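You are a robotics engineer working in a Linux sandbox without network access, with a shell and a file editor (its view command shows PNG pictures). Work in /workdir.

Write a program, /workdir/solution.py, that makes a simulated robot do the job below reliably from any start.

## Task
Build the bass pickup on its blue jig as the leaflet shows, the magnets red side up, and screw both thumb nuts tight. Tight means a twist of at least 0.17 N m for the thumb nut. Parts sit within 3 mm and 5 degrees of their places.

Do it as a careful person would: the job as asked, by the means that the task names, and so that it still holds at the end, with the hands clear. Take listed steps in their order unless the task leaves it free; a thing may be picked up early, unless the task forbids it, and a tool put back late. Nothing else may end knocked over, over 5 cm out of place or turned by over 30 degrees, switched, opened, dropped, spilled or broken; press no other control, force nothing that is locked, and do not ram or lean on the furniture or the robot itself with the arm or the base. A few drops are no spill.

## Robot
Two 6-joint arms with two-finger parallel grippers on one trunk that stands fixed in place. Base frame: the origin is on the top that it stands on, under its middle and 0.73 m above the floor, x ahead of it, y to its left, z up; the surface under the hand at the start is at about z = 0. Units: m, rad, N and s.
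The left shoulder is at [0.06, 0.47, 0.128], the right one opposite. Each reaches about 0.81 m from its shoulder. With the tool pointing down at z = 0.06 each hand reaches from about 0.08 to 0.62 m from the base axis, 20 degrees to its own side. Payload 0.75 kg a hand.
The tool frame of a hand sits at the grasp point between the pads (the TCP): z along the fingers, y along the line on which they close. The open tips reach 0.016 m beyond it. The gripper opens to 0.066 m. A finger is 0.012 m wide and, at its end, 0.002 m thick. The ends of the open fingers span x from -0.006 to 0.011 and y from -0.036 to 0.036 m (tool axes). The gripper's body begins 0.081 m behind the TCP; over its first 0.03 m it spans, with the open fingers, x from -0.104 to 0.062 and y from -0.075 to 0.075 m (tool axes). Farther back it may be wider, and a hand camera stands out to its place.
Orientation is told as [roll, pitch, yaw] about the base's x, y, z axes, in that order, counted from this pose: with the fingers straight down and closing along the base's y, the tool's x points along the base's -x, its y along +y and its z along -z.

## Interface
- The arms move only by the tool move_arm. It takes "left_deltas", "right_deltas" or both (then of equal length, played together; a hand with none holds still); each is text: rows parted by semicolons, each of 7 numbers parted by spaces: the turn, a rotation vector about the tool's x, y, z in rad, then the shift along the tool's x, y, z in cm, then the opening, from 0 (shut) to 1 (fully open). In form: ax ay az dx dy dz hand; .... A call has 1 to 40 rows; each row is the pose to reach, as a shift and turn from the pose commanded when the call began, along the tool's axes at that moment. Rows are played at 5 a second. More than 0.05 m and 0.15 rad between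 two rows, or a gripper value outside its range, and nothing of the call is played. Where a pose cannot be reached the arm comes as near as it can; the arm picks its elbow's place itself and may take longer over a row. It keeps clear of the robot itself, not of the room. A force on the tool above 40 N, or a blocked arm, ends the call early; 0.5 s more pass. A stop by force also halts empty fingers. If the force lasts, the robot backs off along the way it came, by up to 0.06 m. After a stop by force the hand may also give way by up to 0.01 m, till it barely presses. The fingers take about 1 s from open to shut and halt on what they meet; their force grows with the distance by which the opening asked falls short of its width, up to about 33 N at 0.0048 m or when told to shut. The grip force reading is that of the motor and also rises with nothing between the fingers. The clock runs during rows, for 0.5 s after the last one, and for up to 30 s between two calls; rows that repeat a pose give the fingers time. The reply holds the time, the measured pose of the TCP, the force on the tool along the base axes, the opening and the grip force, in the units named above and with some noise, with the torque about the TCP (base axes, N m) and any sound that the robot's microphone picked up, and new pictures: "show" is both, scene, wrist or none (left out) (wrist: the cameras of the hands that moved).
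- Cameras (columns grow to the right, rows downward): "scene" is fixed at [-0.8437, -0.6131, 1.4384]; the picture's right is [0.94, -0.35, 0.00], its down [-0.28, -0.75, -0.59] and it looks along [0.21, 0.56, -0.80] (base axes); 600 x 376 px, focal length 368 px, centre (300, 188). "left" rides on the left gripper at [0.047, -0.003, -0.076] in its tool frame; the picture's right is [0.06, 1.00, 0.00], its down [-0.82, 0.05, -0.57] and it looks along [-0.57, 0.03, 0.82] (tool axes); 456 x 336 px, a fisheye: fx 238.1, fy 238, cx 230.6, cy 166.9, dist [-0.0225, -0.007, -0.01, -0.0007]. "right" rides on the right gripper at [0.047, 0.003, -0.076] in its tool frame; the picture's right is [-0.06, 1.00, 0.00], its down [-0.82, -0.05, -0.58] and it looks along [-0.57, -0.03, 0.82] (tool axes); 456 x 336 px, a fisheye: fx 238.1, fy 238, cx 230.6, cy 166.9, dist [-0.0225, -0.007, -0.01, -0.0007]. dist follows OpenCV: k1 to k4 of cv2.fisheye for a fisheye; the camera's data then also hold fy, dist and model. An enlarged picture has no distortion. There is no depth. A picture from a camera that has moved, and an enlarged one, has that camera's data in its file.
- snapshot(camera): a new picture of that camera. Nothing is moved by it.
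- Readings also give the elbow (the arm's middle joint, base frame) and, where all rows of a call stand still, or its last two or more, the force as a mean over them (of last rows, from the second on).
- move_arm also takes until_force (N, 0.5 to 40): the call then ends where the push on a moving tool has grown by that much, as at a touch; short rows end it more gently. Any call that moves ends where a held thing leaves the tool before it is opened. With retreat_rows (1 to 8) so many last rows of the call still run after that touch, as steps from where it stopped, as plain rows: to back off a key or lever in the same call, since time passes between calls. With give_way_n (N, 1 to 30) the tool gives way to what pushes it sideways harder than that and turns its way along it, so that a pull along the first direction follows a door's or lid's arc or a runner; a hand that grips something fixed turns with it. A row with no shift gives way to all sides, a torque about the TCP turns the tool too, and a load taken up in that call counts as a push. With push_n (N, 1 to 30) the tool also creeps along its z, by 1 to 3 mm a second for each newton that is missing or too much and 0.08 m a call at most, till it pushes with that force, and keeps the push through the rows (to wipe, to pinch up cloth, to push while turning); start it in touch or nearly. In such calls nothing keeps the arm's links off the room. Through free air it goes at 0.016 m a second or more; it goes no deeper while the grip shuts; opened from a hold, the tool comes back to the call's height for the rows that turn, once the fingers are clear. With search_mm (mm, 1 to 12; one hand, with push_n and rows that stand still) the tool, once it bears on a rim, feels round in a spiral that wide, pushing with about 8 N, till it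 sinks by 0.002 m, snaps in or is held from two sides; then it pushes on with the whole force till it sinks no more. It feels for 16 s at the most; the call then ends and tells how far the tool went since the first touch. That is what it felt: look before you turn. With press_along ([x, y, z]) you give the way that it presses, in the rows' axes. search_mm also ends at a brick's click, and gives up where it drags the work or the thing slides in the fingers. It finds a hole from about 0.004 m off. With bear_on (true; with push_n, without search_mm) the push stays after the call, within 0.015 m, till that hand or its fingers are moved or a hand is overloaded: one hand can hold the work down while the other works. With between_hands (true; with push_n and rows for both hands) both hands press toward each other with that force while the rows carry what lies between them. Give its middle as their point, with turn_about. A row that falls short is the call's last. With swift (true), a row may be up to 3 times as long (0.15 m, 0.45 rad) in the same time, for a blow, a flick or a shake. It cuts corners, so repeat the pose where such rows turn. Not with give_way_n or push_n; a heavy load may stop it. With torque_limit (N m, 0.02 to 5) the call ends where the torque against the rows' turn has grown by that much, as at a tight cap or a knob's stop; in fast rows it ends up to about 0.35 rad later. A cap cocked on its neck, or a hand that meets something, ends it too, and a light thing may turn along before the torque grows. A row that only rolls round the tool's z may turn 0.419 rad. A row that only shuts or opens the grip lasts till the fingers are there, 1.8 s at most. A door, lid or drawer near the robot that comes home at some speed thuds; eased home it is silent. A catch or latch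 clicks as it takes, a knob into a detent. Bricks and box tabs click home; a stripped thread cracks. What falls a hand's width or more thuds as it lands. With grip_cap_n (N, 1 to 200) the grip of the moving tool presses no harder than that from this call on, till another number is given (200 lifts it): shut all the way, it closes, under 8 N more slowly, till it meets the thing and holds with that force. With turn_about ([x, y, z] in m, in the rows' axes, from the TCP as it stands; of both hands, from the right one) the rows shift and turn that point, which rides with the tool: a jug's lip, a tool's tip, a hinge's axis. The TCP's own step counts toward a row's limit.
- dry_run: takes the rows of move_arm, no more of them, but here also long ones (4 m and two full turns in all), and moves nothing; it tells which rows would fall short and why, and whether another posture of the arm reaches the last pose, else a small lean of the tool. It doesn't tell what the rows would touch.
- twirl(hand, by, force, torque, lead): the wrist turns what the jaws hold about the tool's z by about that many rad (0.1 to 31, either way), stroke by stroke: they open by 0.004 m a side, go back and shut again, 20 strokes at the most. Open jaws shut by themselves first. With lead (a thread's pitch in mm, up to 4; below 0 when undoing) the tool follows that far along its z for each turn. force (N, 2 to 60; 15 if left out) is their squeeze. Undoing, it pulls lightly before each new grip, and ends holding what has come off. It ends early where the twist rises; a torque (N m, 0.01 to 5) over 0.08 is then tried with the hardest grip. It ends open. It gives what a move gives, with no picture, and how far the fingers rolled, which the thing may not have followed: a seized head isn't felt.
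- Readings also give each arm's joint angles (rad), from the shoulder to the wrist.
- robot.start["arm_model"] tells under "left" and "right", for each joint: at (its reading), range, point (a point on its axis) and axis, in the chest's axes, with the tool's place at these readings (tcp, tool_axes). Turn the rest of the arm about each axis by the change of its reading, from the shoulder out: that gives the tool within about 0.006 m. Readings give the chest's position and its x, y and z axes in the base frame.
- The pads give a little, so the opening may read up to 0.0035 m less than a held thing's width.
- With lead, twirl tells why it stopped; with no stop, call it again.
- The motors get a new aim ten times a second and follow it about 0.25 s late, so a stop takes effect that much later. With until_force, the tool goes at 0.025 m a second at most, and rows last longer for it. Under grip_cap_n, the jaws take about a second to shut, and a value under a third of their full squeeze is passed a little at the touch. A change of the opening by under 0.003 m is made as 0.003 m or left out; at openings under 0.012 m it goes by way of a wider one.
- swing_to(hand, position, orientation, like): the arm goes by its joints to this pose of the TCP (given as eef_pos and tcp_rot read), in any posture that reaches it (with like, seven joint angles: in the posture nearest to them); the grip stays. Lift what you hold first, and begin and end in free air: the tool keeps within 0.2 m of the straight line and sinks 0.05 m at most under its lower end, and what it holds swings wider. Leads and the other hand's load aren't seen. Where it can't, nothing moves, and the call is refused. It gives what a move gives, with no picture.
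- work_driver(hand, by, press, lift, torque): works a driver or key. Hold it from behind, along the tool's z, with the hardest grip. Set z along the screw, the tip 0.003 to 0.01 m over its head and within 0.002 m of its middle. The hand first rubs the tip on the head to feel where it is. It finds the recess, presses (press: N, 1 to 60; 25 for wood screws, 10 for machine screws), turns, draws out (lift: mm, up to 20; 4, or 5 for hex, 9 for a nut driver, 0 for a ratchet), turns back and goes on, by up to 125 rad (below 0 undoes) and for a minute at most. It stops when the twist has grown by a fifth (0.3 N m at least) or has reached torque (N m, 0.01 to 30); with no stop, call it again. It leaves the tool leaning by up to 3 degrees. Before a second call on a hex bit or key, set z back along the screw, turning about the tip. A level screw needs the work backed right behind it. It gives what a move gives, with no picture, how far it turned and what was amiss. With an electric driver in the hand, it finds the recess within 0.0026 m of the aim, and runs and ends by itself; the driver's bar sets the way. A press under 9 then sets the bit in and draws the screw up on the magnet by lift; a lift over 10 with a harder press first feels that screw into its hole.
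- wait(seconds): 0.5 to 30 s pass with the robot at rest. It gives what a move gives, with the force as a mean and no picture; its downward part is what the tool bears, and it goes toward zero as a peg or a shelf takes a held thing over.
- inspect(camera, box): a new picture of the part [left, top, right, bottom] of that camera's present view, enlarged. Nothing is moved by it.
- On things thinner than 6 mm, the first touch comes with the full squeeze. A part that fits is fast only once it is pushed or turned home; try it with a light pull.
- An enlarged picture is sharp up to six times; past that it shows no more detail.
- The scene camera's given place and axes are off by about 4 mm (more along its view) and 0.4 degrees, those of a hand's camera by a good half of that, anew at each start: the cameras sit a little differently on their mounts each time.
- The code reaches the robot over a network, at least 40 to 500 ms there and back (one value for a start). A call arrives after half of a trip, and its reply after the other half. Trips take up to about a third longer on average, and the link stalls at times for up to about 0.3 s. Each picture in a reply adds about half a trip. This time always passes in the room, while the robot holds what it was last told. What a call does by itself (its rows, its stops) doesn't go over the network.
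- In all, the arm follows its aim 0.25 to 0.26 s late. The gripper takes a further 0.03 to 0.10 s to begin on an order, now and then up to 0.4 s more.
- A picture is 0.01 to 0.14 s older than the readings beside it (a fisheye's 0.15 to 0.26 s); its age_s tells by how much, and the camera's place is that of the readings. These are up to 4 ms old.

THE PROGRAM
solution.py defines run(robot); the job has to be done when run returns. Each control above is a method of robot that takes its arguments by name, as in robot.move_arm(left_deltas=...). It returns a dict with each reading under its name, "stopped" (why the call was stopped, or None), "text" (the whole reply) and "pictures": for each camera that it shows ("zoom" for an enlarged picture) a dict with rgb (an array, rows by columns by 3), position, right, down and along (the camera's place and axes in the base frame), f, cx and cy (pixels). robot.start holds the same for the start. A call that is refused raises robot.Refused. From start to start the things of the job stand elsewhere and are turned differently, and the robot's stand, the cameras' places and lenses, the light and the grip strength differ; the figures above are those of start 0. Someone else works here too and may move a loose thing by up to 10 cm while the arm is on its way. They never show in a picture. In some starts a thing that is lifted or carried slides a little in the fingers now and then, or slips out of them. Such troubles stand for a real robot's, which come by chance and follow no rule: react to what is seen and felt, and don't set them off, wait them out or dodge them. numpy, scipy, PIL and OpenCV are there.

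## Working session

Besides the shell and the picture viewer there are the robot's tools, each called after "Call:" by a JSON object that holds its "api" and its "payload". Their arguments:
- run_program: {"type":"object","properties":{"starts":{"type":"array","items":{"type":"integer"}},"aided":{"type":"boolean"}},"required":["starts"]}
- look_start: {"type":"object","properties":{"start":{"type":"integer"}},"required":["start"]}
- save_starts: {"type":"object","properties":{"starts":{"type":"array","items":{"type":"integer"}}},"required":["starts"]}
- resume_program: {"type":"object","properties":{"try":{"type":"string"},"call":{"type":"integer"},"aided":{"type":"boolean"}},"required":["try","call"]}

Start 0 reads:
time: 0.0
left_eef_pos: [0.3129, 0.1654, 0.2329]
left_tcp_rot: [0.016, 0.012, -0.005]
left_ft_force: [0.4, 0.4, 0.2]
left_wrist_torque: [-0.03, -0.01, -0.04]
left_gripper_width: 0.0659
left_grip_force: 0.1
left_joint angles: [0.878, 0.138, 0.0, 1.381, 0.0, 1.644, 0.873]
left_elbow: [0.1241, 0.393, 0.4169]
right_eef_pos: [0.319, -0.1516, 0.2724]
right_tcp_rot: [-0.015, 0.01, 0.005]
right_ft_force: [-0.4, 0.0, 0.6]
right_wrist_torque: [-0.04, 0.04, -0.01]
right_gripper_width: 0.0659
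right_grip_force: 0.1
right_joint angles: [0.888, 0.211, 0.0, 1.148, -0.002, 1.801, 0.883]
right_elbow: [0.136, -0.3763, 0.4091]
chest position: [-0.0001, 0.0, 0.128]
chest axes: [[1.0, -0.0002, 0.0], [0.0002, 1.0, 0.0], [0.0, 0.0, 1.0]]
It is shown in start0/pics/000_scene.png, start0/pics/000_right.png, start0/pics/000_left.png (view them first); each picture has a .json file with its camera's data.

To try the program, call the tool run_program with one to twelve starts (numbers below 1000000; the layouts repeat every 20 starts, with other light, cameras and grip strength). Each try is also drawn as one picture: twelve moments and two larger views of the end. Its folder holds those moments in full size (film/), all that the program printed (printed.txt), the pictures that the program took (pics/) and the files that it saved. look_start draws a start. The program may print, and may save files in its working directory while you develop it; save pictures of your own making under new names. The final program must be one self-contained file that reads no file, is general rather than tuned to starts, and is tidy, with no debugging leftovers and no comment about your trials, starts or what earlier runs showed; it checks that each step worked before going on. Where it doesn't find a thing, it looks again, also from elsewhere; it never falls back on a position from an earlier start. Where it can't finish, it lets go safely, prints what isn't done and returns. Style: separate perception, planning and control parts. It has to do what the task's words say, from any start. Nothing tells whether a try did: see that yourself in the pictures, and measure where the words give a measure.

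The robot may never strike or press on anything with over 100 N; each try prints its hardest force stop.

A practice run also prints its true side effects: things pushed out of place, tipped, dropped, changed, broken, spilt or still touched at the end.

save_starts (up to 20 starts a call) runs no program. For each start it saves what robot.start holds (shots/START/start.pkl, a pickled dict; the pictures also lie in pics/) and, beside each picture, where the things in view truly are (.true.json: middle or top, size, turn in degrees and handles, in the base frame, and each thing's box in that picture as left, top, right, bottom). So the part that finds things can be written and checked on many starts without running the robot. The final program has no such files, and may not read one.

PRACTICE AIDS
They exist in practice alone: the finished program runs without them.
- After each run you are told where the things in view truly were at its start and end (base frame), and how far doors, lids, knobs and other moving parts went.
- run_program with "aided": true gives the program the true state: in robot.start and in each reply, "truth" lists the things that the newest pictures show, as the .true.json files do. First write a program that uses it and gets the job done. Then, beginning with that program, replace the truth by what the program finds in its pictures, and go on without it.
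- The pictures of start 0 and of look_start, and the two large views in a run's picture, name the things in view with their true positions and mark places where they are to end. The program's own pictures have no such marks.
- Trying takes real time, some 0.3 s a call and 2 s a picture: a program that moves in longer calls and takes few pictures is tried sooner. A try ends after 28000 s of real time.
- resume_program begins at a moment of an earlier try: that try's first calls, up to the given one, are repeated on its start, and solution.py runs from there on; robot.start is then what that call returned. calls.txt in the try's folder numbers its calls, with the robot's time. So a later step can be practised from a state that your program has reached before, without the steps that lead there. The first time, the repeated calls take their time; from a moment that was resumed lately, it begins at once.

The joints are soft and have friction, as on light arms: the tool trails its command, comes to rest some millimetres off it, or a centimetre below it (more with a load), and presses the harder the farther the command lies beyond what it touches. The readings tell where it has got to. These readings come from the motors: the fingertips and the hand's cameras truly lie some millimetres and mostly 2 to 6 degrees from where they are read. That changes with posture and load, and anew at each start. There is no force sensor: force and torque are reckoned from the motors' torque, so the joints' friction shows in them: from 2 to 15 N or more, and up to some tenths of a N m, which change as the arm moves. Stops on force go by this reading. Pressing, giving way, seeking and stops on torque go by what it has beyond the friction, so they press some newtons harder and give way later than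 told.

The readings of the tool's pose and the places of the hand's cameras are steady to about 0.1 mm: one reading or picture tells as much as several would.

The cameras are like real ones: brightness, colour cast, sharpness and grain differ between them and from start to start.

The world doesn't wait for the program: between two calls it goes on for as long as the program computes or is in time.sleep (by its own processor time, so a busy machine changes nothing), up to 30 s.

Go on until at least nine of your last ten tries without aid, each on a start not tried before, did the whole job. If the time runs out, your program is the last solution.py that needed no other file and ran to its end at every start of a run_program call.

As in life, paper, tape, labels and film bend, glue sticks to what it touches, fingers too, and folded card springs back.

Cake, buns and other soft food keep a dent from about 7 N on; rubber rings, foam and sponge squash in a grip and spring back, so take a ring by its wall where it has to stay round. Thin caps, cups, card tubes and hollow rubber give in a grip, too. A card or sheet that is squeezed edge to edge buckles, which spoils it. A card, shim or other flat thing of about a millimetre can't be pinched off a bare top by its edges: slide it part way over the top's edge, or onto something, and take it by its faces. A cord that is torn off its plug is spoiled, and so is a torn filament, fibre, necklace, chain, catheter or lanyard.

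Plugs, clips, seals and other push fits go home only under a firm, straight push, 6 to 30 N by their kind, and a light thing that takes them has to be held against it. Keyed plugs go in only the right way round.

```bash
cd /workdir; ls -laR . | head -50; cat start0/pics/*.json; nproc; free -g; python3 -V; python3 -c "import cv2, scipy, numpy; print(cv2.__version__, scipy.__version__, numpy.__version__)"; pip list 2>/dev/null
```

```text
.:
total 16
drwxr-xr-x  4 agent agent 4096 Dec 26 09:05 .
drwxr-xr-x 22 root  root  4096 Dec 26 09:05 ..
drwxr-xr-x  2 agent agent 4096 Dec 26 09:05 pics
drwxr-xr-x  3 agent agent 4096 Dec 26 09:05 start0

./pics:
total 8
drwxr-xr-x 2 agent agent 4096 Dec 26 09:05 .
drwxr-xr-x 4 agent agent 4096 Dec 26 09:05 ..

./start0:
total 12
drwxr-xr-x 3 agent agent 4096 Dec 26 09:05 .
drwxr-xr-x 4 agent agent 4096 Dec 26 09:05 ..
drwxr-xr-x 2 agent agent 4096 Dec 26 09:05 pics

./start0/pics:
total 880
drwxr-xr-x 2 agent agent   4096 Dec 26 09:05 .
drwxr-xr-x 3 agent agent   4096 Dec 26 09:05 ..
-rw-r--r-- 1 agent agent    273 Jan  1  1970 000_left.json
-rw-r--r-- 1 agent agent 213452 Jan  1  1970 000_left.png
-rw-r--r-- 1 agent agent    277 Jan  1  1970 000_right.json
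-rw-r--r-- 1 agent agent 247916 Jan  1  1970 000_right.png
-rw-r--r-- 1 agent agent    200 Jan  1  1970 000_scene.json
-rw-r--r-- 1 agent agent 411341 Jan  1  1970 000_scene.png
{"position": [0.2673, 0.1608, 0.3091], "right": [-0.0552, 0.9983, 0.0175], "down": [0.8239, 0.0356, 0.5656], "along": [0.564, 0.0456, -0.8245], "f": 238.1, "cx": 230.6, "cy": 166.9, "fy": 238.0, "dist": [-0.0225, -0.007, -0.01, -0.0007], "model": "fisheye", "age_s": 0.225}{"position": [0.2729, -0.1475, 0.3488], "right": [0.0542, 0.9985, -0.0143], "down": [0.8227, -0.0366, 0.5673], "along": [0.5659, -0.0425, -0.8234], "f": 238.1, "cx": 230.6, "cy": 166.9, "fy": 238.0, "dist": [-0.0225, -0.007, -0.01, -0.0007], "model": "fisheye", "age_s": 0.212}{"position": [-0.8437, -0.6131, 1.4384], "right": [0.9373, -0.3486, 0.0], "down": [-0.2802, -0.7534, -0.5949], "along": [0.2074, 0.5576, -0.8038], "f": 368.4, "cx": 300.0, "cy": 188.0, "age_s": 0.038}2
               total        used        free      shared  buff/cache   available
Mem:               3           0           3           0           0           3
Swap:              0           0           0
Python 3.13.15
4.12.0 1.16.1 2.3.5
```

View /workdir/start0/pics/000_scene.png

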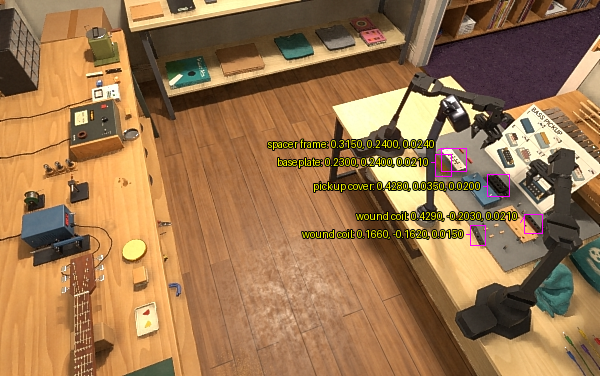

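View /workdir/start0/pics/000_right.png

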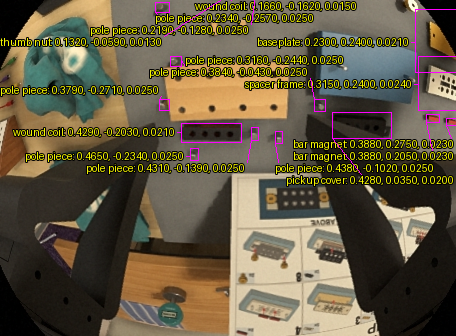

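View /workdir/start0/pics/000_left.png

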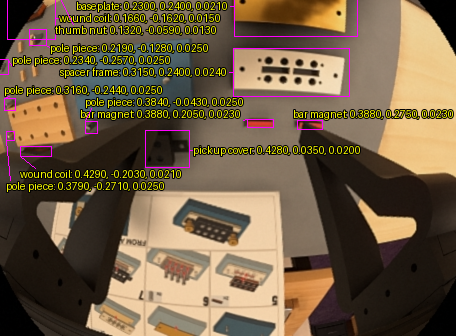

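Call:
{"api": "save_starts", "payload": {"starts": [0,1,2,3,4,5,6,7,8,9,10,11,12,13,14,15,16,17,18,19]}}

```text
shots/0: start.pkl, pics/000_scene.true.json, pics/000_right.true.json, pics/000_left.true.json
shots/1: start.pkl, pics/000_scene.true.json, pics/000_right.true.json, pics/000_left.true.json
shots/2: start.pkl, pics/000_scene.true.json, pics/000_right.true.json, pics/000_left.true.json
shots/3: start.pkl, pics/000_scene.true.json, pics/000_right.true.json, pics/000_left.true.json
shots/4: start.pkl, pics/000_scene.true.json, pics/000_right.true.json, pics/000_left.true.json
shots/5: start.pkl, pics/000_scene.true.json, pics/000_right.true.json, pics/000_left.true.json
shots/6: start.pkl, pics/000_scene.true.json, pics/000_right.true.json, pics/000_left.true.json
shots/7: start.pkl, pics/000_scene.true.json, pics/000_right.true.json, pics/000_left.true.json
shots/8: start.pkl, pics/000_scene.true.json, pics/000_right.true.json, pics/000_left.true.json
shots/9: start.pkl, pics/000_scene.true.json, pics/000_right.true.json, pics/000_left.true.json
shots/10: start.pkl, pics/000_scene.true.json, pics/000_right.true.json, pics/000_left.true.json
shots/11: start.pkl, pics/000_scene.true.json, pics/000_right.true.json, pics/000_left.true.json
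shots/12: start.pkl, pics/000_scene.true.json, pics/000_right.true.json, pics/000_left.true.json
shots/13: start.pkl, pics/000_scene.true.json, pics/000_right.true.json, pics/000_left.true.json
shots/14: start.pkl, pics/000_scene.true.json, pics/000_right.true.json, pics/000_left.true.json
shots/15: start.pkl, pics/000_scene.true.json, pics/000_right.true.json, pics/000_left.true.json
shots/16: start.pkl, pics/000_scene.true.json, pics/000_right.true.json, pics/000_left.true.json
shots/17: start.pkl, pics/000_scene.true.json, pics/000_right.true.json, pics/000_left.true.json
shots/18: start.pkl, pics/000_scene.true.json, pics/000_right.true.json, pics/000_left.true.json
shots/19: start.pkl, pics/000_scene.true.json, pics/000_right.true.json, pics/000_left.true.json
```

Call:
{"api": "look_start", "payload": {"start": 1}}

```text
time: 0.0
left_eef_pos: [0.3337, 0.1157, 0.2316]
left_tcp_rot: [0.018, 0.014, -0.007]
left_ft_force: [-0.4, 0.0, 0.6]
left_wrist_torque: [-0.02, -0.01, 0.01]
left_gripper_width: 0.066
left_grip_force: 0.1
left_joint angles: [0.913, 0.335, 0.0, 1.103, 0.0, 1.726, 0.906]
left_elbow: [0.1551, 0.3469, 0.3919]
right_eef_pos: [0.3324, -0.1149, 0.2318]
right_tcp_rot: [-0.018, 0.014, 0.009]
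right_ft_force: [0.5, -0.2, 0.4]
right_wrist_torque: [-0.01, 0.01, 0.0]
right_gripper_width: 0.066
right_grip_force: 0.0
right_joint angles: [0.916, 0.333, 0.0, 1.105, 0.002, 1.726, 0.906]
right_elbow: [0.1539, -0.347, 0.3921]
chest position: [-0.0003, 0.0001, 0.1279]
chest axes: [[1.0, -0.0002, 0.0], [0.0002, 1.0, 0.0], [0.0, 0.0, 1.0]]
pictures: runs/002_start1/pics/000_scene.png, runs/002_start1/pics/000_right.png, runs/002_start1/pics/000_left.png
```

```bash
cd /workdir; ls shots/0 shots/0/pics; for f in shots/0/pics/*.true.json; do echo $f; cat $f; echo; done; python3 -c "
import pickle
s=pickle.load(open('shots/0/start.pkl','rb'))
for k,v in s.items():
    if k=='pictures':
        for c,p in v.items(): print(c,{a:(b if a!='rgb' else b.shape) for a,b in p.items()})
    else: print(k,v)
"
```

```text
shots/0:
pics
start.pkl

shots/0/pics:
000_left.json
000_left.png
000_left.true.json
000_right.json
000_right.png
000_right.true.json
000_scene.json
000_scene.png
000_scene.true.json
shots/0/pics/000_left.true.json
{"time_s": 0.0, "things": [{"name": "baseplate", "centre": [0.23, 0.24, 0.021], "size": [0.14, 0.05, 0.002], "yaw": -90.0, "tilt": 0, "foot_top_z": [0.02, 0.023], "box": [234, -18, 357, 36]}, {"name": "spacer frame", "centre": [0.315, 0.24, 0.024], "size": [0.14, 0.05, 0.008], "yaw": -90.0, "tilt": 0, "foot_top_z": [0.02, 0.028], "box": [233, 48, 349, 96]}, {"name": "bar magnet", "centre": [0.388, 0.275, 0.023], "size": [0.034, 0.008, 0.008], "yaw": -90.0, "tilt": 0, "foot_top_z": [0.019, 0.027], "box": [297, 120, 322, 129]}, {"name": "bar magnet", "centre": [0.388, 0.205, 0.023], "size": [0.034, 0.008, 0.008], "yaw": -90.0, "tilt": 0, "foot_top_z": [0.019, 0.027], "box": [247, 119, 273, 127]}, {"name": "wound coil", "centre": [0.166, -0.162, 0.015], "size":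 [0.088, 0.022, 0.018], "yaw": -98.0, "tilt": 39, "foot_top_z": [-0.003, 0.034], "box": [7, -9, 55, 39]}, {"name": "wound coil", "centre": [0.429, -0.203, 0.021], "size": [0.088, 0.022, 0.018], "yaw": -92.0, "tilt": 0, "foot_top_z": [0.012, 0.03], "box": [20, 146, 51, 156]}, {"name": "pole piece", "centre": [0.384, -0.043, 0.025], "size": [0.01, 0.01, 0.025], "yaw": 57.0, "tilt": 0, "foot_top_z": [0.012, 0.037], "box": [85, 121, 97, 133]}, {"name": "pole piece", "centre": [0.465, -0.234, 0.025], "size": [0.01, 0.01, 0.025], "yaw": -45.0, "tilt": 0, "foot_top_z": [0.012, 0.037]}, {"name": "pole piece", "centre": [0.234, -0.257, 0.025], "size": [0.01, 0.01, 0.025], "yaw": 106.0, "tilt": 0, "foot_top_z": [0.012, 0.037], "box": [-5, 59, 8, 74]}, {"name": "pole piece", "centre": [0.316, -0.244, 0.025], "size": [0.01, 0.01, 0.025], "yaw": 46.0, "tilt": 0, "foot_top_z": [0.012, 0.037], "box": [4, 98, 15, 110]}, {"name": "pole piece", "centre": [0.438, -0.102, 0.025], "size": [0.01, 0.01, 0.025], "yaw": -175.0, "tilt": 0, "foot_top_z": [0.012, 0.037]}, {"name": "pole piece", "centre": [0.431, -0.139, 0.025], "size": [0.01, 0.01, 0.025], "yaw": 178.0, "tilt": 0, "foot_top_z": [0.012, 0.037]}, {"name": "pole piece", "centre": [0.219, -0.128, 0.025], "size": [0.01, 0.01, 0.025], "yaw": -166.0, "tilt": 0, "foot_top_z": [0.012, 0.037], "box": [29, 29, 46, 45]}, {"name": "pole piece", "centre": [0.379, -0.271, 0.025], "size": [0.01, 0.01, 0.025], "yaw": -151.0, "tilt": 0, "foot_top_z": [0.012, 0.037], "box": [6, 131, 14, 140]}, {"name": "pickup cover", "centre": [0.428, 0.035, 0.02], "size": [0.14, 0.051, 0.016], "yaw": -90.0, "tilt": 0, "foot_top_z": [0.012, 0.028], "box": [145, 130, 189, 167]}, {"name": "thumb nut", "centre": [0.132, -0.059, 0.013], "size": [0.024, 0.024, 0.026], "yaw":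 -101.0, "tilt": 0, "foot_top_z": [0.0, 0.026], "box": [55, -42, 91, -11]}]}
shots/0/pics/000_right.true.json
{"time_s": 0.0, "things": [{"name": "baseplate", "centre": [0.23, 0.24, 0.021], "size": [0.14, 0.05, 0.002], "yaw": -90.0, "tilt": 0, "foot_top_z": [0.02, 0.023], "box": [415, 9, 470, 72]}, {"name": "spacer frame", "centre": [0.315, 0.24, 0.024], "size": [0.14, 0.05, 0.008], "yaw": -90.0, "tilt": 0, "foot_top_z": [0.02, 0.028], "box": [418, 56, 473, 110]}, {"name": "bar magnet", "centre": [0.388, 0.275, 0.023], "size": [0.034, 0.008, 0.008], "yaw": -90.0, "tilt": 0, "foot_top_z": [0.019, 0.027], "box": [446, 118, 457, 125]}, {"name": "bar magnet", "centre": [0.388, 0.205, 0.023], "size": [0.034, 0.008, 0.008], "yaw": -90.0, "tilt": 0, "foot_top_z": [0.019, 0.027], "box": [426, 114, 439, 122]}, {"name": "wound coil", "centre": [0.166, -0.162, 0.015], "size": [0.088, 0.022, 0.018], "yaw": -98.0, "tilt": 39, "foot_top_z": [-0.003, 0.034], "box": [195, -50, 268, -33]}, {"name": "wound coil", "centre": [0.429, -0.203, 0.021], "size": [0.088, 0.022, 0.018], "yaw": -92.0, "tilt": 0, "foot_top_z": [0.012, 0.03], "box": [181, 123, 241, 142]}, {"name": "pole piece", "centre": [0.384, -0.043, 0.025], "size": [0.01, 0.01, 0.025], "yaw": 57.0, "tilt": 0, "foot_top_z": [0.012, 0.037], "box": [314, 99, 325, 111]}, {"name": "pole piece", "centre": [0.465, -0.234, 0.025], "size": [0.01, 0.01, 0.025], "yaw": -45.0, "tilt": 0, "foot_top_z": [0.012, 0.037], "box": [190, 148, 198, 160]}, {"name": "pole piece", "centre": [0.234, -0.257, 0.025], "size": [0.01, 0.01, 0.025], "yaw": 106.0, "tilt": 0, "foot_top_z": [0.012, 0.037], "box": [155, 2, 169, 12]}, {"name": "pole piece", "centre": [0.316, -0.244, 0.025], "size": [0.01, 0.01, 0.025], "yaw": 46.0, "tilt": 0, "foot_top_z": [0.012, 0.037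], "box": [170, 56, 181, 66]}, {"name": "pole piece", "centre": [0.438, -0.102, 0.025], "size": [0.01, 0.01, 0.025], "yaw": -175.0, "tilt": 0, "foot_top_z": [0.012, 0.037], "box": [275, 131, 282, 143]}, {"name": "pole piece", "centre": [0.431, -0.139, 0.025], "size": [0.01, 0.01, 0.025], "yaw": 178.0, "tilt": 0, "foot_top_z": [0.012, 0.037], "box": [251, 127, 258, 140]}, {"name": "pole piece", "centre": [0.219, -0.128, 0.025], "size": [0.01, 0.01, 0.025], "yaw": -166.0, "tilt": 0, "foot_top_z": [0.012, 0.037], "box": [255, -16, 265, -6]}, {"name": "pole piece", "centre": [0.379, -0.271, 0.025], "size": [0.01, 0.01, 0.025], "yaw": -151.0, "tilt": 0, "foot_top_z": [0.012, 0.037], "box": [159, 99, 169, 110]}, {"name": "pickup cover", "centre": [0.428, 0.035, 0.02], "size": [0.14, 0.051, 0.016], "yaw": -90.0, "tilt": 0, "foot_top_z": [0.012, 0.028], "box": [332, 112, 391, 138]}, {"name": "thumb nut", "centre": [0.132, -0.059, 0.013], "size": [0.024, 0.024, 0.026], "yaw": -101.0, "tilt": 0, "foot_top_z": [0.0, 0.026], "box": [293, -66, 320, -47]}]}
shots/0/pics/000_scene.true.json
{"time_s": 0.0, "things": [{"name": "baseplate", "centre": [0.23, 0.24, 0.021], "size": [0.14, 0.05, 0.002], "yaw": -90.0, "tilt": 0, "foot_top_z": [0.02, 0.023], "box": [435, 154, 451, 176]}, {"name": "spacer frame", "centre": [0.315, 0.24, 0.024], "size": [0.14, 0.05, 0.008], "yaw": -90.0, "tilt": 0, "foot_top_z": [0.02, 0.028], "box": [441, 148, 466, 171]}, {"name": "bar magnet", "centre": [0.388, 0.275, 0.023], "size": [0.034, 0.008, 0.008], "yaw": -90.0, "tilt": 0, "foot_top_z": [0.019, 0.027]}, {"name": "bar magnet", "centre": [0.388, 0.205, 0.023], "size": [0.034, 0.008, 0.008], "yaw": -90.0, "tilt": 0, "foot_top_z": [0.019, 0.027]}, {"name": "wound coil", "centre": [0.166, -0.162, 0.015], "size":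 [0.088, 0.022, 0.018], "yaw": -98.0, "tilt": 39, "foot_top_z": [-0.003, 0.034], "box": [470, 225, 485, 245]}, {"name": "wound coil", "centre": [0.429, -0.203, 0.021], "size": [0.088, 0.022, 0.018], "yaw": -92.0, "tilt": 0, "foot_top_z": [0.012, 0.03], "box": [524, 214, 542, 233]}, {"name": "pole piece", "centre": [0.384, -0.043, 0.025], "size": [0.01, 0.01, 0.025], "yaw": 57.0, "tilt": 0, "foot_top_z": [0.012, 0.037]}, {"name": "pole piece", "centre": [0.465, -0.234, 0.025], "size": [0.01, 0.01, 0.025], "yaw": -45.0, "tilt": 0, "foot_top_z": [0.012, 0.037]}, {"name": "pole piece", "centre": [0.234, -0.257, 0.025], "size": [0.01, 0.01, 0.025], "yaw": 106.0, "tilt": 0, "foot_top_z": [0.012, 0.037]}, {"name": "pole piece", "centre": [0.316, -0.244, 0.025], "size": [0.01, 0.01, 0.025], "yaw": 46.0, "tilt": 0, "foot_top_z": [0.012, 0.037]}, {"name": "pole piece", "centre": [0.438, -0.102, 0.025], "size": [0.01, 0.01, 0.025], "yaw": -175.0, "tilt": 0, "foot_top_z": [0.012, 0.037]}, {"name": "pole piece", "centre": [0.431, -0.139, 0.025], "size": [0.01, 0.01, 0.025], "yaw": 178.0, "tilt": 0, "foot_top_z": [0.012, 0.037]}, {"name": "pole piece", "centre": [0.219, -0.128, 0.025], "size": [0.01, 0.01, 0.025], "yaw": -166.0, "tilt": 0, "foot_top_z": [0.012, 0.037]}, {"name": "pole piece", "centre": [0.379, -0.271, 0.025], "size": [0.01, 0.01, 0.025], "yaw": -151.0, "tilt": 0, "foot_top_z": [0.012, 0.037]}, {"name": "pickup cover", "centre": [0.428, 0.035, 0.02], "size": [0.14, 0.051, 0.016], "yaw": -90.0, "tilt": 0, "foot_top_z": [0.012, 0.028], "box": [487, 174, 509, 196]}, {"name": "thumb nut", "centre": [0.132, -0.059, 0.013], "size": [0.024, 0.024, 0.026], "yaw": -101.0, "tilt": 0, "foot_top_z": [0.0, 0.026]}]}
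stopped None
text time: 0.0
left_eef_pos: [0.3129, 0.1654, 0.2329]
left_tcp_rot: [0.016, 0.012, -0.005]
left_ft_force: [0.4, 0.4, 0.2]
left_wrist_torque: [-0.03, -0.01, -0.04]
left_gripper_width: 0.0659
left_grip_force: 0.1
left_joint angles: [0.878, 0.138, 0.0, 1.381, 0.0, 1.644, 0.873]
left_elbow: [0.1241, 0.393, 0.4169]
right_eef_pos: [0.319, -0.1516, 0.2724]
right_tcp_rot: [-0.015, 0.01, 0.005]
right_ft_force: [-0.4, 0.0, 0.6]
right_wrist_torque: [-0.04, 0.04, -0.01]
right_gripper_width: 0.0659
right_grip_force: 0.1
right_joint angles: [0.888, 0.211, 0.0, 1.148, -0.002, 1.801, 0.883]
right_elbow: [0.136, -0.3763, 0.4091]
chest position: [-0.0001, 0.0, 0.128]
chest axes: [[1.0, -0.0002, 0.0], [0.0002, 1.0, 0.0], [0.0, 0.0, 1.0]]
time 0.0
left_eef_pos [0.3129, 0.1654, 0.2329]
left_tcp_rot [0.016, 0.012, -0.005]
left_ft_force [0.4, 0.4, 0.2]
left_wrist_torque [-0.03, -0.01, -0.04]
left_gripper_width 0.0659
left_grip_force 0.1
left_joint angles [0.878, 0.138, 0.0, 1.381, 0.0, 1.644, 0.873]
left_elbow [0.1241, 0.393, 0.4169]
right_eef_pos [0.319, -0.1516, 0.2724]
right_tcp_rot [-0.015, 0.01, 0.005]
right_ft_force [-0.4, 0.0, 0.6]
right_wrist_torque [-0.04, 0.04, -0.01]
right_gripper_width 0.0659
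right_grip_force 0.1
right_joint angles [0.888, 0.211, 0.0, 1.148, -0.002, 1.801, 0.883]
right_elbow [0.136, -0.3763, 0.4091]
chest position [-0.0001, 0.0, 0.128]
chest axes [[1.0, -0.0002, 0.0], [0.0002, 1.0, 0.0], [0.0, 0.0, 1.0]]
scene {'position': array([-0.8437, -0.6131,  1.4384]), 'right': array([ 0.9373, -0.3486,  0.    ]), 'down': array([-0.2802, -0.7534, -0.5949]), 'along': array([ 0.2074,  0.5576, -0.8038]), 'f': 368.4, 'cx': 300.0, 'cy': 188.0, 'age_s': 0.038, 'rgb': (376, 600, 3)}
right {'position': array([ 0.2729, -0.1475,  0.3488]), 'right': array([ 0.0542,  0.9985, -0.0143]), 'down': array([ 0.8227, -0.0366,  0.5673]), 'along': array([ 0.5659, -0.0425, -0.8234]), 'f': 238.1, 'cx': 230.6, 'cy': 166.9, 'fy': 238.0, 'dist': array([-0.0225, -0.007 , -0.01  , -0.0007]), 'model': 'fisheye', 'age_s': 0.212, 'rgb': (336, 456, 3)}
left {'position': array([0.2673, 0.1608, 0.3091]), 'right': array([-0.0552,  0.9983,  0.0175]), 'down': array([0.8239, 0.0356, 0.5656]), 'along': array([ 0.564 ,  0.0456, -0.8245]), 'f': 238.1, 'cx': 230.6, 'cy': 166.9, 'fy': 238.0, 'dist': array([-0.0225, -0.007 , -0.01  , -0.0007]), 'model': 'fisheye', 'age_s': 0.225, 'rgb': (336, 456, 3)}
arm_model {'left': {'at': [0.87755, 0.13823, 0.0, 1.38056, 0.00052, 1.64323, 0.87179], 'range': [[-3.05433, 3.05433], [-1.81514, 1.22173], [0.0, 0.0], [0.03491, 3.10669], [-3.05433, 3.05433], [-1.8326, 2.19911], [-3.05433, 3.05433]], 'point': [[0.06, 0.47, -0.048], [0.06, 0.47, 0.0], [0.06, 0.47, 0.0], [0.1241, 0.3928, 0.289], [0.2517, 0.2392, 0.2994], [0.3155, 0.1624, 0.3046], [0.3141, 0.164, 0.1999]], 'axis': [[0.0, 0.0, -1.0], [0.7692, 0.639, 0.0], [0.0, 0.0, 0.0], [0.7692, 0.639, 0.0], [-0.6381, 0.7682, -0.052], [0.7692, 0.6389, -0.0006], [0.0135, -0.0153, 0.9998]], 'slides': [False, False, False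, False, False, False, False], 'tcp': [0.3129, 0.1654, 0.1049], 'tool_axes': [[-0.9999, 0.005, 0.0128], [0.0052, 0.9999, 0.0153], [-0.0127, 0.0153, -0.9998]]}, 'right': {'at': [0.8889, 0.21031, 0.0, 1.14878, -0.00122, 1.80135, 0.88279], 'range': [[-3.05433, 3.05433], [-1.81514, 1.22173], [0.0, 0.0], [0.03491, 3.10669], [-3.05433, 3.05433], [-1.8326, 2.19911], [-3.05433, 3.05433]], 'point': [[0.06, -0.47, -0.048], [0.06, -0.47, 0.0], [0.06, -0.47, 0.0], [0.1362, -0.3761, 0.281], [0.2594, -0.2243, 0.323], [0.321, -0.1484, 0.344], [0.3199, -0.15, 0.2393]], 'axis': [[0.0, 0.0, 1.0], [-0.7764, 0.6302, 0.0], [0.0, 0.0, 0.0], [-0.7764, 0.6302, 0.0], [0.6162, 0.7591, 0.2101], [-0.7762, 0.6304, -0.0013], [-0.011, -0.0155, -0.9998]], 'slides': [False, False, False, False, False, False, False], 'tcp': [0.3189, -0.1515, 0.1443], 'tool_axes': [[-0.9999, -0.0049, 0.0102], [-0.0051, 0.9999, -0.0154], [-0.0102, -0.0155, -0.9998]]}}
```

View /workdir/runs/002_start1/pics/000_scene.png

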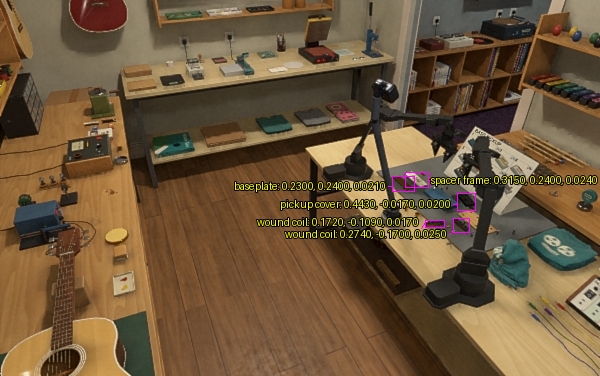

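```bash
cd /workdir; cat > tools_list.py <<'E'
import json,glob,pickle
for s in range(20):
    th={}
    for c in ('left','right','scene'):
        for t in json.load(open(f'shots/{s}/pics/000_{c}.true.json'))['things']:
            th[(t['name'],tuple(t['centre']))]=t
    st=pickle.load(open(f'shots/{s}/start.pkl','rb'))
    print('== start',s, st['left_eef_pos'], st['right_eef_pos'], st['pictures']['scene']['position'], st['pictures']['left']['f'])
    by={}
    for (n,c),t in th.items(): by.setdefault(n,[]).append(t)
    for n in sorted(by):
        print('  ',n, by[n][0]['size'], ' '.join(f"({t['centre'][0]:.3f},{t['centre'][1]:.3f},{t['centre'][2]:.3f} y{t['yaw']:.0f} t{t['tilt']})" for t in by[n]))
E
python3 tools_list.py | head -75
```

```text
== start 0 [0.3129, 0.1654, 0.2329] [0.319, -0.1516, 0.2724] [-0.8437 -0.6131  1.4384] 238.1
   bar magnet [0.034, 0.008, 0.008] (0.388,0.275,0.023 y-90 t0) (0.388,0.205,0.023 y-90 t0)
   baseplate [0.14, 0.05, 0.002] (0.230,0.240,0.021 y-90 t0)
   pickup cover [0.14, 0.051, 0.016] (0.428,0.035,0.020 y-90 t0)
   pole piece [0.01, 0.01, 0.025] (0.384,-0.043,0.025 y57 t0) (0.465,-0.234,0.025 y-45 t0) (0.234,-0.257,0.025 y106 t0) (0.316,-0.244,0.025 y46 t0) (0.438,-0.102,0.025 y-175 t0) (0.431,-0.139,0.025 y178 t0) (0.219,-0.128,0.025 y-166 t0) (0.379,-0.271,0.025 y-151 t0)
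   spacer frame [0.14, 0.05, 0.008] (0.315,0.240,0.024 y-90 t0)
   thumb nut [0.024, 0.024, 0.026] (0.132,-0.059,0.013 y-101 t0)
   wound coil [0.088, 0.022, 0.018] (0.166,-0.162,0.015 y-98 t39) (0.429,-0.203,0.021 y-92 t0)
== start 1 [0.3337, 0.1157, 0.2316] [0.3324, -0.1149, 0.2318] [-1.0147 -1.2692  1.2826] 238.1
   bar magnet [0.034, 0.008, 0.008] (0.388,0.275,0.023 y-90 t0) (0.388,0.205,0.023 y-90 t0)
   baseplate [0.14, 0.05, 0.002] (0.230,0.240,0.021 y-90 t0)
   pickup cover [0.14, 0.051, 0.016] (0.443,-0.017,0.020 y75 t0)
   pole piece [0.01, 0.01, 0.025] (0.384,0.105,0.025 y-54 t0) (0.160,-0.163,0.013 y-49 t0) (0.275,-0.247,0.025 y171 t0) (0.157,-0.238,0.005 y88 t90) (0.398,-0.280,0.025 y-69 t0) (0.422,0.108,0.025 y178 t0) (0.467,-0.307,0.025 y66 t0) (0.305,-0.165,0.025 y-85 t0)
   spacer frame [0.14, 0.05, 0.008] (0.315,0.240,0.024 y-90 t0)
   thumb nut [0.024, 0.024, 0.026] (0.136,-0.020,0.013 y-67 t0)
   wound coil [0.088, 0.022, 0.018] (0.172,-0.109,0.017 y161 t6) (0.274,-0.170,0.025 y-90 t0)
== start 2 [0.338, 0.102, 0.2312] [0.3206, -0.1475, 0.2321] [-1.3111 -1.5108  1.4781] 238.1
   bar magnet [0.034, 0.008, 0.008] (0.388,0.275,0.023 y-90 t0) (0.388,0.205,0.023 y-90 t0)
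   baseplate [0.14, 0.05, 0.002] (0.230,0.240,0.021 y-90 t0)
   pickup cover [0.14, 0.051, 0.016] (0.375,0.357,0.020 y-176 t0)
   pole piece [0.01, 0.01, 0.025] (0.430,-0.237,0.025 y38 t0) (0.395,0.006,0.025 y110 t0) (0.244,-0.210,0.025 y-23 t0) (0.337,-0.290,0.025 y-120 t0) (0.475,-0.249,0.025 y-26 t0) (0.478,-0.019,0.025 y-90 t0) (0.439,-0.105,0.025 y106 t0)
   spacer frame [0.14, 0.05, 0.008] (0.315,0.240,0.024 y-90 t0)
   thumb nut [0.024, 0.024, 0.026] (0.228,-0.027,0.025 y-38 t0) (0.200,0.115,0.025 y119 t0)
   wound coil [0.088, 0.022, 0.018] (0.154,-0.126,0.011 y98 t90) (0.274,-0.170,0.025 y-90 t0)
== start 3 [0.3355, 0.1085, 0.2313] [0.3114, -0.1656, 0.2333] [-1.6596 -1.9773  1.614 ] 238.1
   bar magnet [0.034, 0.008, 0.008] (0.388,0.225,0.023 y-90 t0) (0.388,0.155,0.023 y-90 t0)
   baseplate [0.14, 0.05, 0.002] (0.230,0.190,0.021 y-90 t0)
   pickup cover [0.14, 0.051, 0.016] (0.428,-0.015,0.020 y-90 t0)
   pole piece [0.01, 0.01, 0.025] (0.487,0.069,0.025 y140 t0) (0.203,-0.156,0.025 y83 t0) (0.140,-0.271,0.013 y122 t0) (0.342,-0.377,0.025 y-118 t0) (0.460,-0.325,0.025 y172 t0) (0.273,-0.126,0.025 y58 t0) (0.455,-0.183,0.025 y-70 t0) (0.479,-0.274,0.025 y-53 t0)
   spacer frame [0.14, 0.05, 0.008] (0.315,0.190,0.024 y-90 t0)
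   thumb nut [0.024, 0.024, 0.026] (0.143,0.106,0.013 y7 t0)
   wound coil [0.088, 0.022, 0.018] (0.162,-0.222,0.016 y-174 t10) (0.287,-0.230,0.022 y89 t30)
== start 4 [0.3337, 0.1148, 0.2313] [0.3134, -0.1633, 0.2619] [-0.9604  1.1637  1.2307] 238.1
   bar magnet [0.034, 0.008, 0.008] (0.388,0.275,0.023 y-90 t0) (0.388,0.205,0.023 y-90 t0)
   baseplate [0.14, 0.05, 0.002] (0.230,0.240,0.021 y-90 t0)
   pickup cover [0.14, 0.051, 0.016] (0.428,0.035,0.020 y-90 t0)
   pole piece [0.01, 0.01, 0.025] (0.183,-0.178,0.025 y173 t0) (0.480,-0.079,0.025 y-21 t0) (0.207,-0.270,0.025 y167 t0) (0.262,-0.253,0.025 y4 t0) (0.446,0.224,0.025 y148 t0) (0.476,-0.276,0.025 y-10 t0) (0.430,-0.076,0.025 y50 t0) (0.235,-0.152,0.025 y-21 t0)
   spacer frame [0.14, 0.05, 0.008] (0.315,0.240,0.024 y-90 t0)
   thumb nut [0.024, 0.024, 0.026] (0.245,-0.008,0.025 y-168 t0)
   wound coil [0.088, 0.022, 0.018] (0.169,-0.118,0.017 y-31 t13) (0.304,-0.091,0.022 y25 t33)
== start 5 [0.3329, 0.2542, 0.2691] [0.3362, -0.1047, 0.2312] [-0.699  -1.1641  1.5308] 238.1
   bar magnet [0.034, 0.008, 0.008] (0.388,0.275,0.023 y-90 t0) (0.388,0.205,0.023 y-90 t0)
   baseplate [0.14, 0.05, 0.002] (0.230,0.240,0.021 y-90 t0)
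   pickup cover [0.14, 0.051, 0.016] (0.447,0.081,0.020 y-104 t0)
   pole piece [0.01, 0.01, 0.025] (0.265,0.146,0.025 y-55 t0) (0.430,-0.244,0.025 y30 t0) (0.314,-0.233,0.025 y-13 t0) (0.179,-0.205,0.025 y-115 t0) (0.439,-0.117,0.025 y-172 t0) (0.354,-0.335,0.025 y-169 t0) (0.194,-0.179,0.025 y78 t0) (0.162,-0.099,0.013 y172 t0)
   spacer frame [0.14, 0.05, 0.008] (0.315,0.240,0.024 y-90 t0)
   thumb nut [0.024, 0.024, 0.026] (0.196,0.029,0.025 y-156 t0)
   wound coil [0.088, 0.022, 0.018] (0.267,-0.168,0.025 y-132 t0) (0.467,-0.222,0.021 y95 t0)
== start 6 [0.3375, 0.1035, 0.2312] [0.322, -0.1421, 0.2323] [-1.0635  0.8707  1.4004] 238.1
   bar magnet [0.034, 0.008, 0.008] (0.388,0.275,0.023 y-90 t0) (0.388,0.205,0.023 y-90 t0)
   baseplate [0.14, 0.05, 0.002] (0.230,0.240,0.021 y-90 t0)
   pickup cover [0.14, 0.051, 0.016] (0.435,0.015,0.020 y102 t0)
   pole piece [0.01, 0.01, 0.025] (0.454,-0.118,0.025 y144 t0) (0.442,-0.149,0.025 y-78 t0) (0.269,-0.291,0.025 y133 t0) (0.348,-0.296,0.025 y-165 t0) (0.484,-0.177,0.025 y-75 t0) (0.435,-0.272,0.025 y134 t0) (0.474,-0.273,0.025 y135 t0) (0.307,-0.086,0.025 y-51 t0)
   spacer frame [0.14, 0.05, 0.008] (0.315,0.240,0.024 y-90 t0)
   thumb nut [0.024, 0.024, 0.026] (0.156,0.104,0.010 y94 t71)
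   wound coil [0.088, 0.022, 0.018] (0.181,-0.132,0.018 y-171 t5) (0.266,-0.126,0.024 y-94 t4)
== start 7 [0.2855, 0.2101, 0.3227] [0.2812, -0.0611, 0.2744] [-1.2513 -0.7653  1.0884] 238.1
   bar magnet [0.034, 0.008, 0.008] (0.388,0.325,0.023 y-90 t0) (0.388,0.255,0.023 y-90 t0)
   baseplate [0.14, 0.05, 0.002] (0.230,0.290,0.021 y-90 t0)
   pickup cover [0.14, 0.051, 0.016] (0.462,0.070,0.020 y83 t0)
   pole piece [0.01, 0.01, 0.025] (0.390,0.175,0.025 y-138 t0) (0.454,-0.119,0.025 y130 t0) (0.202,-0.146,0.025 y127 t0) (0.282,-0.218,0.025 y176 t0) (0.484,-0.211,0.025 y-169 t0) (0.345,-0.022,0.025 y0 t0) (0.403,-0.269,0.025 y139 t0) (0.496,-0.156,0.025 y174 t0)
   spacer frame [0.14, 0.05, 0.008] (0.315,0.290,0.024 y-90 t0)
   thumb nut [0.024, 0.024, 0.026] (0.191,0.117,0.025 y-113 t0)
   wound coil [0.088, 0.022, 0.018] (0.452,-0.069,0.023 y175 t3) (0.353,-0.231,0.021 y-4 t0)
== start 8 [0.3262, 0.1354, 0.2323] [0.3232, -0.1408, 0.2326] [-1.157   1.3467  1.4647] 238.1
   bar magnet [0.034, 0.008, 0.008] (0.388,0.275,0.023 y-90 t0) (0.388,0.205,0.023 y-90 t0)
   baseplate [0.14, 0.05, 0.002] (0.230,0.240,0.021 y-90 t0)
   pickup cover [0.14, 0.051, 0.016] (0.433,-0.039,0.020 y-94 t0)
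   pole piece [0.01, 0.01, 0.025] (0.377,-0.315,0.025 y-148 t0) (0.437,-0.252,0.025 y-139 t0) (0.263,-0.216,0.025 y77 t0) (0.319,-0.205,0.025 y-32 t0) (0.279,-0.102,0.025 y-125 t0) (0.416,0.144,0.025 y62 t0) (0.463,-0.303,0.025 y90 t0) (0.430,-0.280,0.025 y-178 t0)
   spacer frame [0.14, 0.05, 0.008] (0.315,0.240,0.024 y-90 t0)
   thumb nut [0.024, 0.024, 0.026] (0.238,0.113,0.025 y88 t0)
   wound coil [0.088, 0.022, 0.018] (0.178,-0.117,0.018 y-65 t9) (0.431,-0.178,0.021 y-81 t0)
== start 9 [0.2658, 0.115, 0.2884] [0.3253, -0.1368, 0.2698] [-1.5697 -1.021   1.1551] 238.1
   bar magnet [0.034, 0.008, 0.008] (0.388,0.275,0.023 y-90 t0) (0.388,0.205,0.023 y-90 t0)
   baseplate [0.14, 0.05, 0.002] (0.230,0.240,0.021 y-90 t0)
```

```bash
cd /workdir; cat > solution.py <<'E'
def run(robot):
    r = robot.inspect(camera="scene", box=[500, 95, 600, 205])
    print(r["text"])
    r = robot.inspect(camera="scene", box=[425, 135, 560, 275])
    r = robot.inspect(camera="left", box=[40, 180, 290, 336])
    r = robot.inspect(camera="right", box=[220, 165, 420, 336])
    r = robot.inspect(camera="right", box=[140, 0, 340, 170])
    r = robot.inspect(camera="right", box=[290, 10, 456, 150])
    r = robot.inspect(camera="left", box=[215, 0, 375, 140])
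    print(r["text"])
    print({k:(v if k!='rgb' else v.shape) for k,v in r["pictures"]["zoom"].items()})
    print([a for a in dir(robot)])
E
```

```text
(no output)
```

Call:
{"api": "run_program", "payload": {"starts": [0], "aided": true}}

```text
start 0: the program ran to its end; ended at 3 s after 7 calls; force stops 0; side effects: none; picture: runs/003_start0/film.png
truly, at the start (base frame, m): baseplate middle [0.23, 0.24, 0.021], turned -90.0 degrees; spacer frame middle [0.315, 0.24, 0.024], turned -90.0 degrees; bar magnet middle [0.388, 0.275, 0.023], turned -90.0 degrees; bar magnet middle [0.388, 0.205, 0.023], turned -90.0 degrees; wound coil middle [0.166, -0.162, 0.015], turned -98.0 degrees; wound coil middle [0.429, -0.203, 0.021], turned -92.0 degrees; pole piece middle [0.384, -0.043, 0.025], turned 57.0 degrees; pole piece middle [0.465, -0.234, 0.025], turned -45.0 degrees; pole piece middle [0.234, -0.257, 0.025], turned 106.0 degrees; pole piece middle [0.316, -0.244, 0.025], turned 46.0 degrees; pole piece middle [0.438, -0.102, 0.025], turned -175.0 degrees; pole piece middle [0.431, -0.139, 0.025], turned 178.0 degrees; pole piece middle [0.219, -0.128, 0.025], turned -166.0 degrees; pole piece middle [0.379, -0.271, 0.025], turned -151.0 degrees; pickup cover middle [0.428, 0.035, 0.02], turned -90.0 degrees; thumb nut middle [0.132, -0.059, 0.013], turned -101.0 degrees
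truly, at the end (base frame, m): baseplate middle [0.23, 0.24, 0.021], turned -90.0 degrees; spacer frame middle [0.315, 0.24, 0.024], turned -90.0 degrees; bar magnet middle [0.388, 0.275, 0.023], turned -90.0 degrees; bar magnet middle [0.388, 0.205, 0.023], turned -90.0 degrees; wound coil middle [0.166, -0.162, 0.015], turned -98.0 degrees; wound coil middle [0.429, -0.203, 0.021], turned -92.0 degrees; pole piece middle [0.384, -0.043, 0.025], turned 57.0 degrees; pole piece middle [0.465, -0.234, 0.025], turned -45.0 degrees; pole piece middle [0.234, -0.257, 0.025], turned 106.0 degrees; pole piece middle [0.316, -0.244, 0.025], turned 46.0 degrees; pole piece middle [0.438, -0.102, 0.025], turned -175.0 degrees; pole piece middle [0.431, -0.139, 0.025], turned 178.0 degrees; pole piece middle [0.219, -0.128, 0.025], turned -166.0 degrees; pole piece middle [0.379, -0.271, 0.025], turned -151.0 degrees; pickup cover middle [0.428, 0.035, 0.02], turned -90.0 degrees; thumb nut middle [0.132, -0.059, 0.013], turned -101.0 degrees
3.42 times; it has an f, cx and cy of its own
1.88 times; it has an f, cx and cy of its own
{'position': array([0.2671, 0.161 , 0.3092]), 'right': array([-0.0554,  0.9983,  0.0186]), 'down': array([0.8244, 0.0351, 0.5649]), 'along': array([ 0.5633,  0.0467, -0.8249]), 'f': 448.4, 'cx': 36.1, 'cy': 495.8, 'age_s': 0.251, 'rgb': (456, 456, 3)}
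['Refused', '__class__', '__delattr__', '__dict__', '__dir__', '__doc__', '__eq__', '__firstlineno__', '__format__', '__ge__', '__getattr__', '__getattribute__', '__getstate__', '__gt__', '__hash__', '__init__', '__init_subclass__', '__le__', '__lt__', '__module__', '__ne__', '__new__', '__reduce__', '__reduce_ex__', '__repr__', '__setattr__', '__sizeof__', '__static_attributes__', '__str__', '__subclasshook__', '__weakref__', '_answer', '_n', 'start']
```

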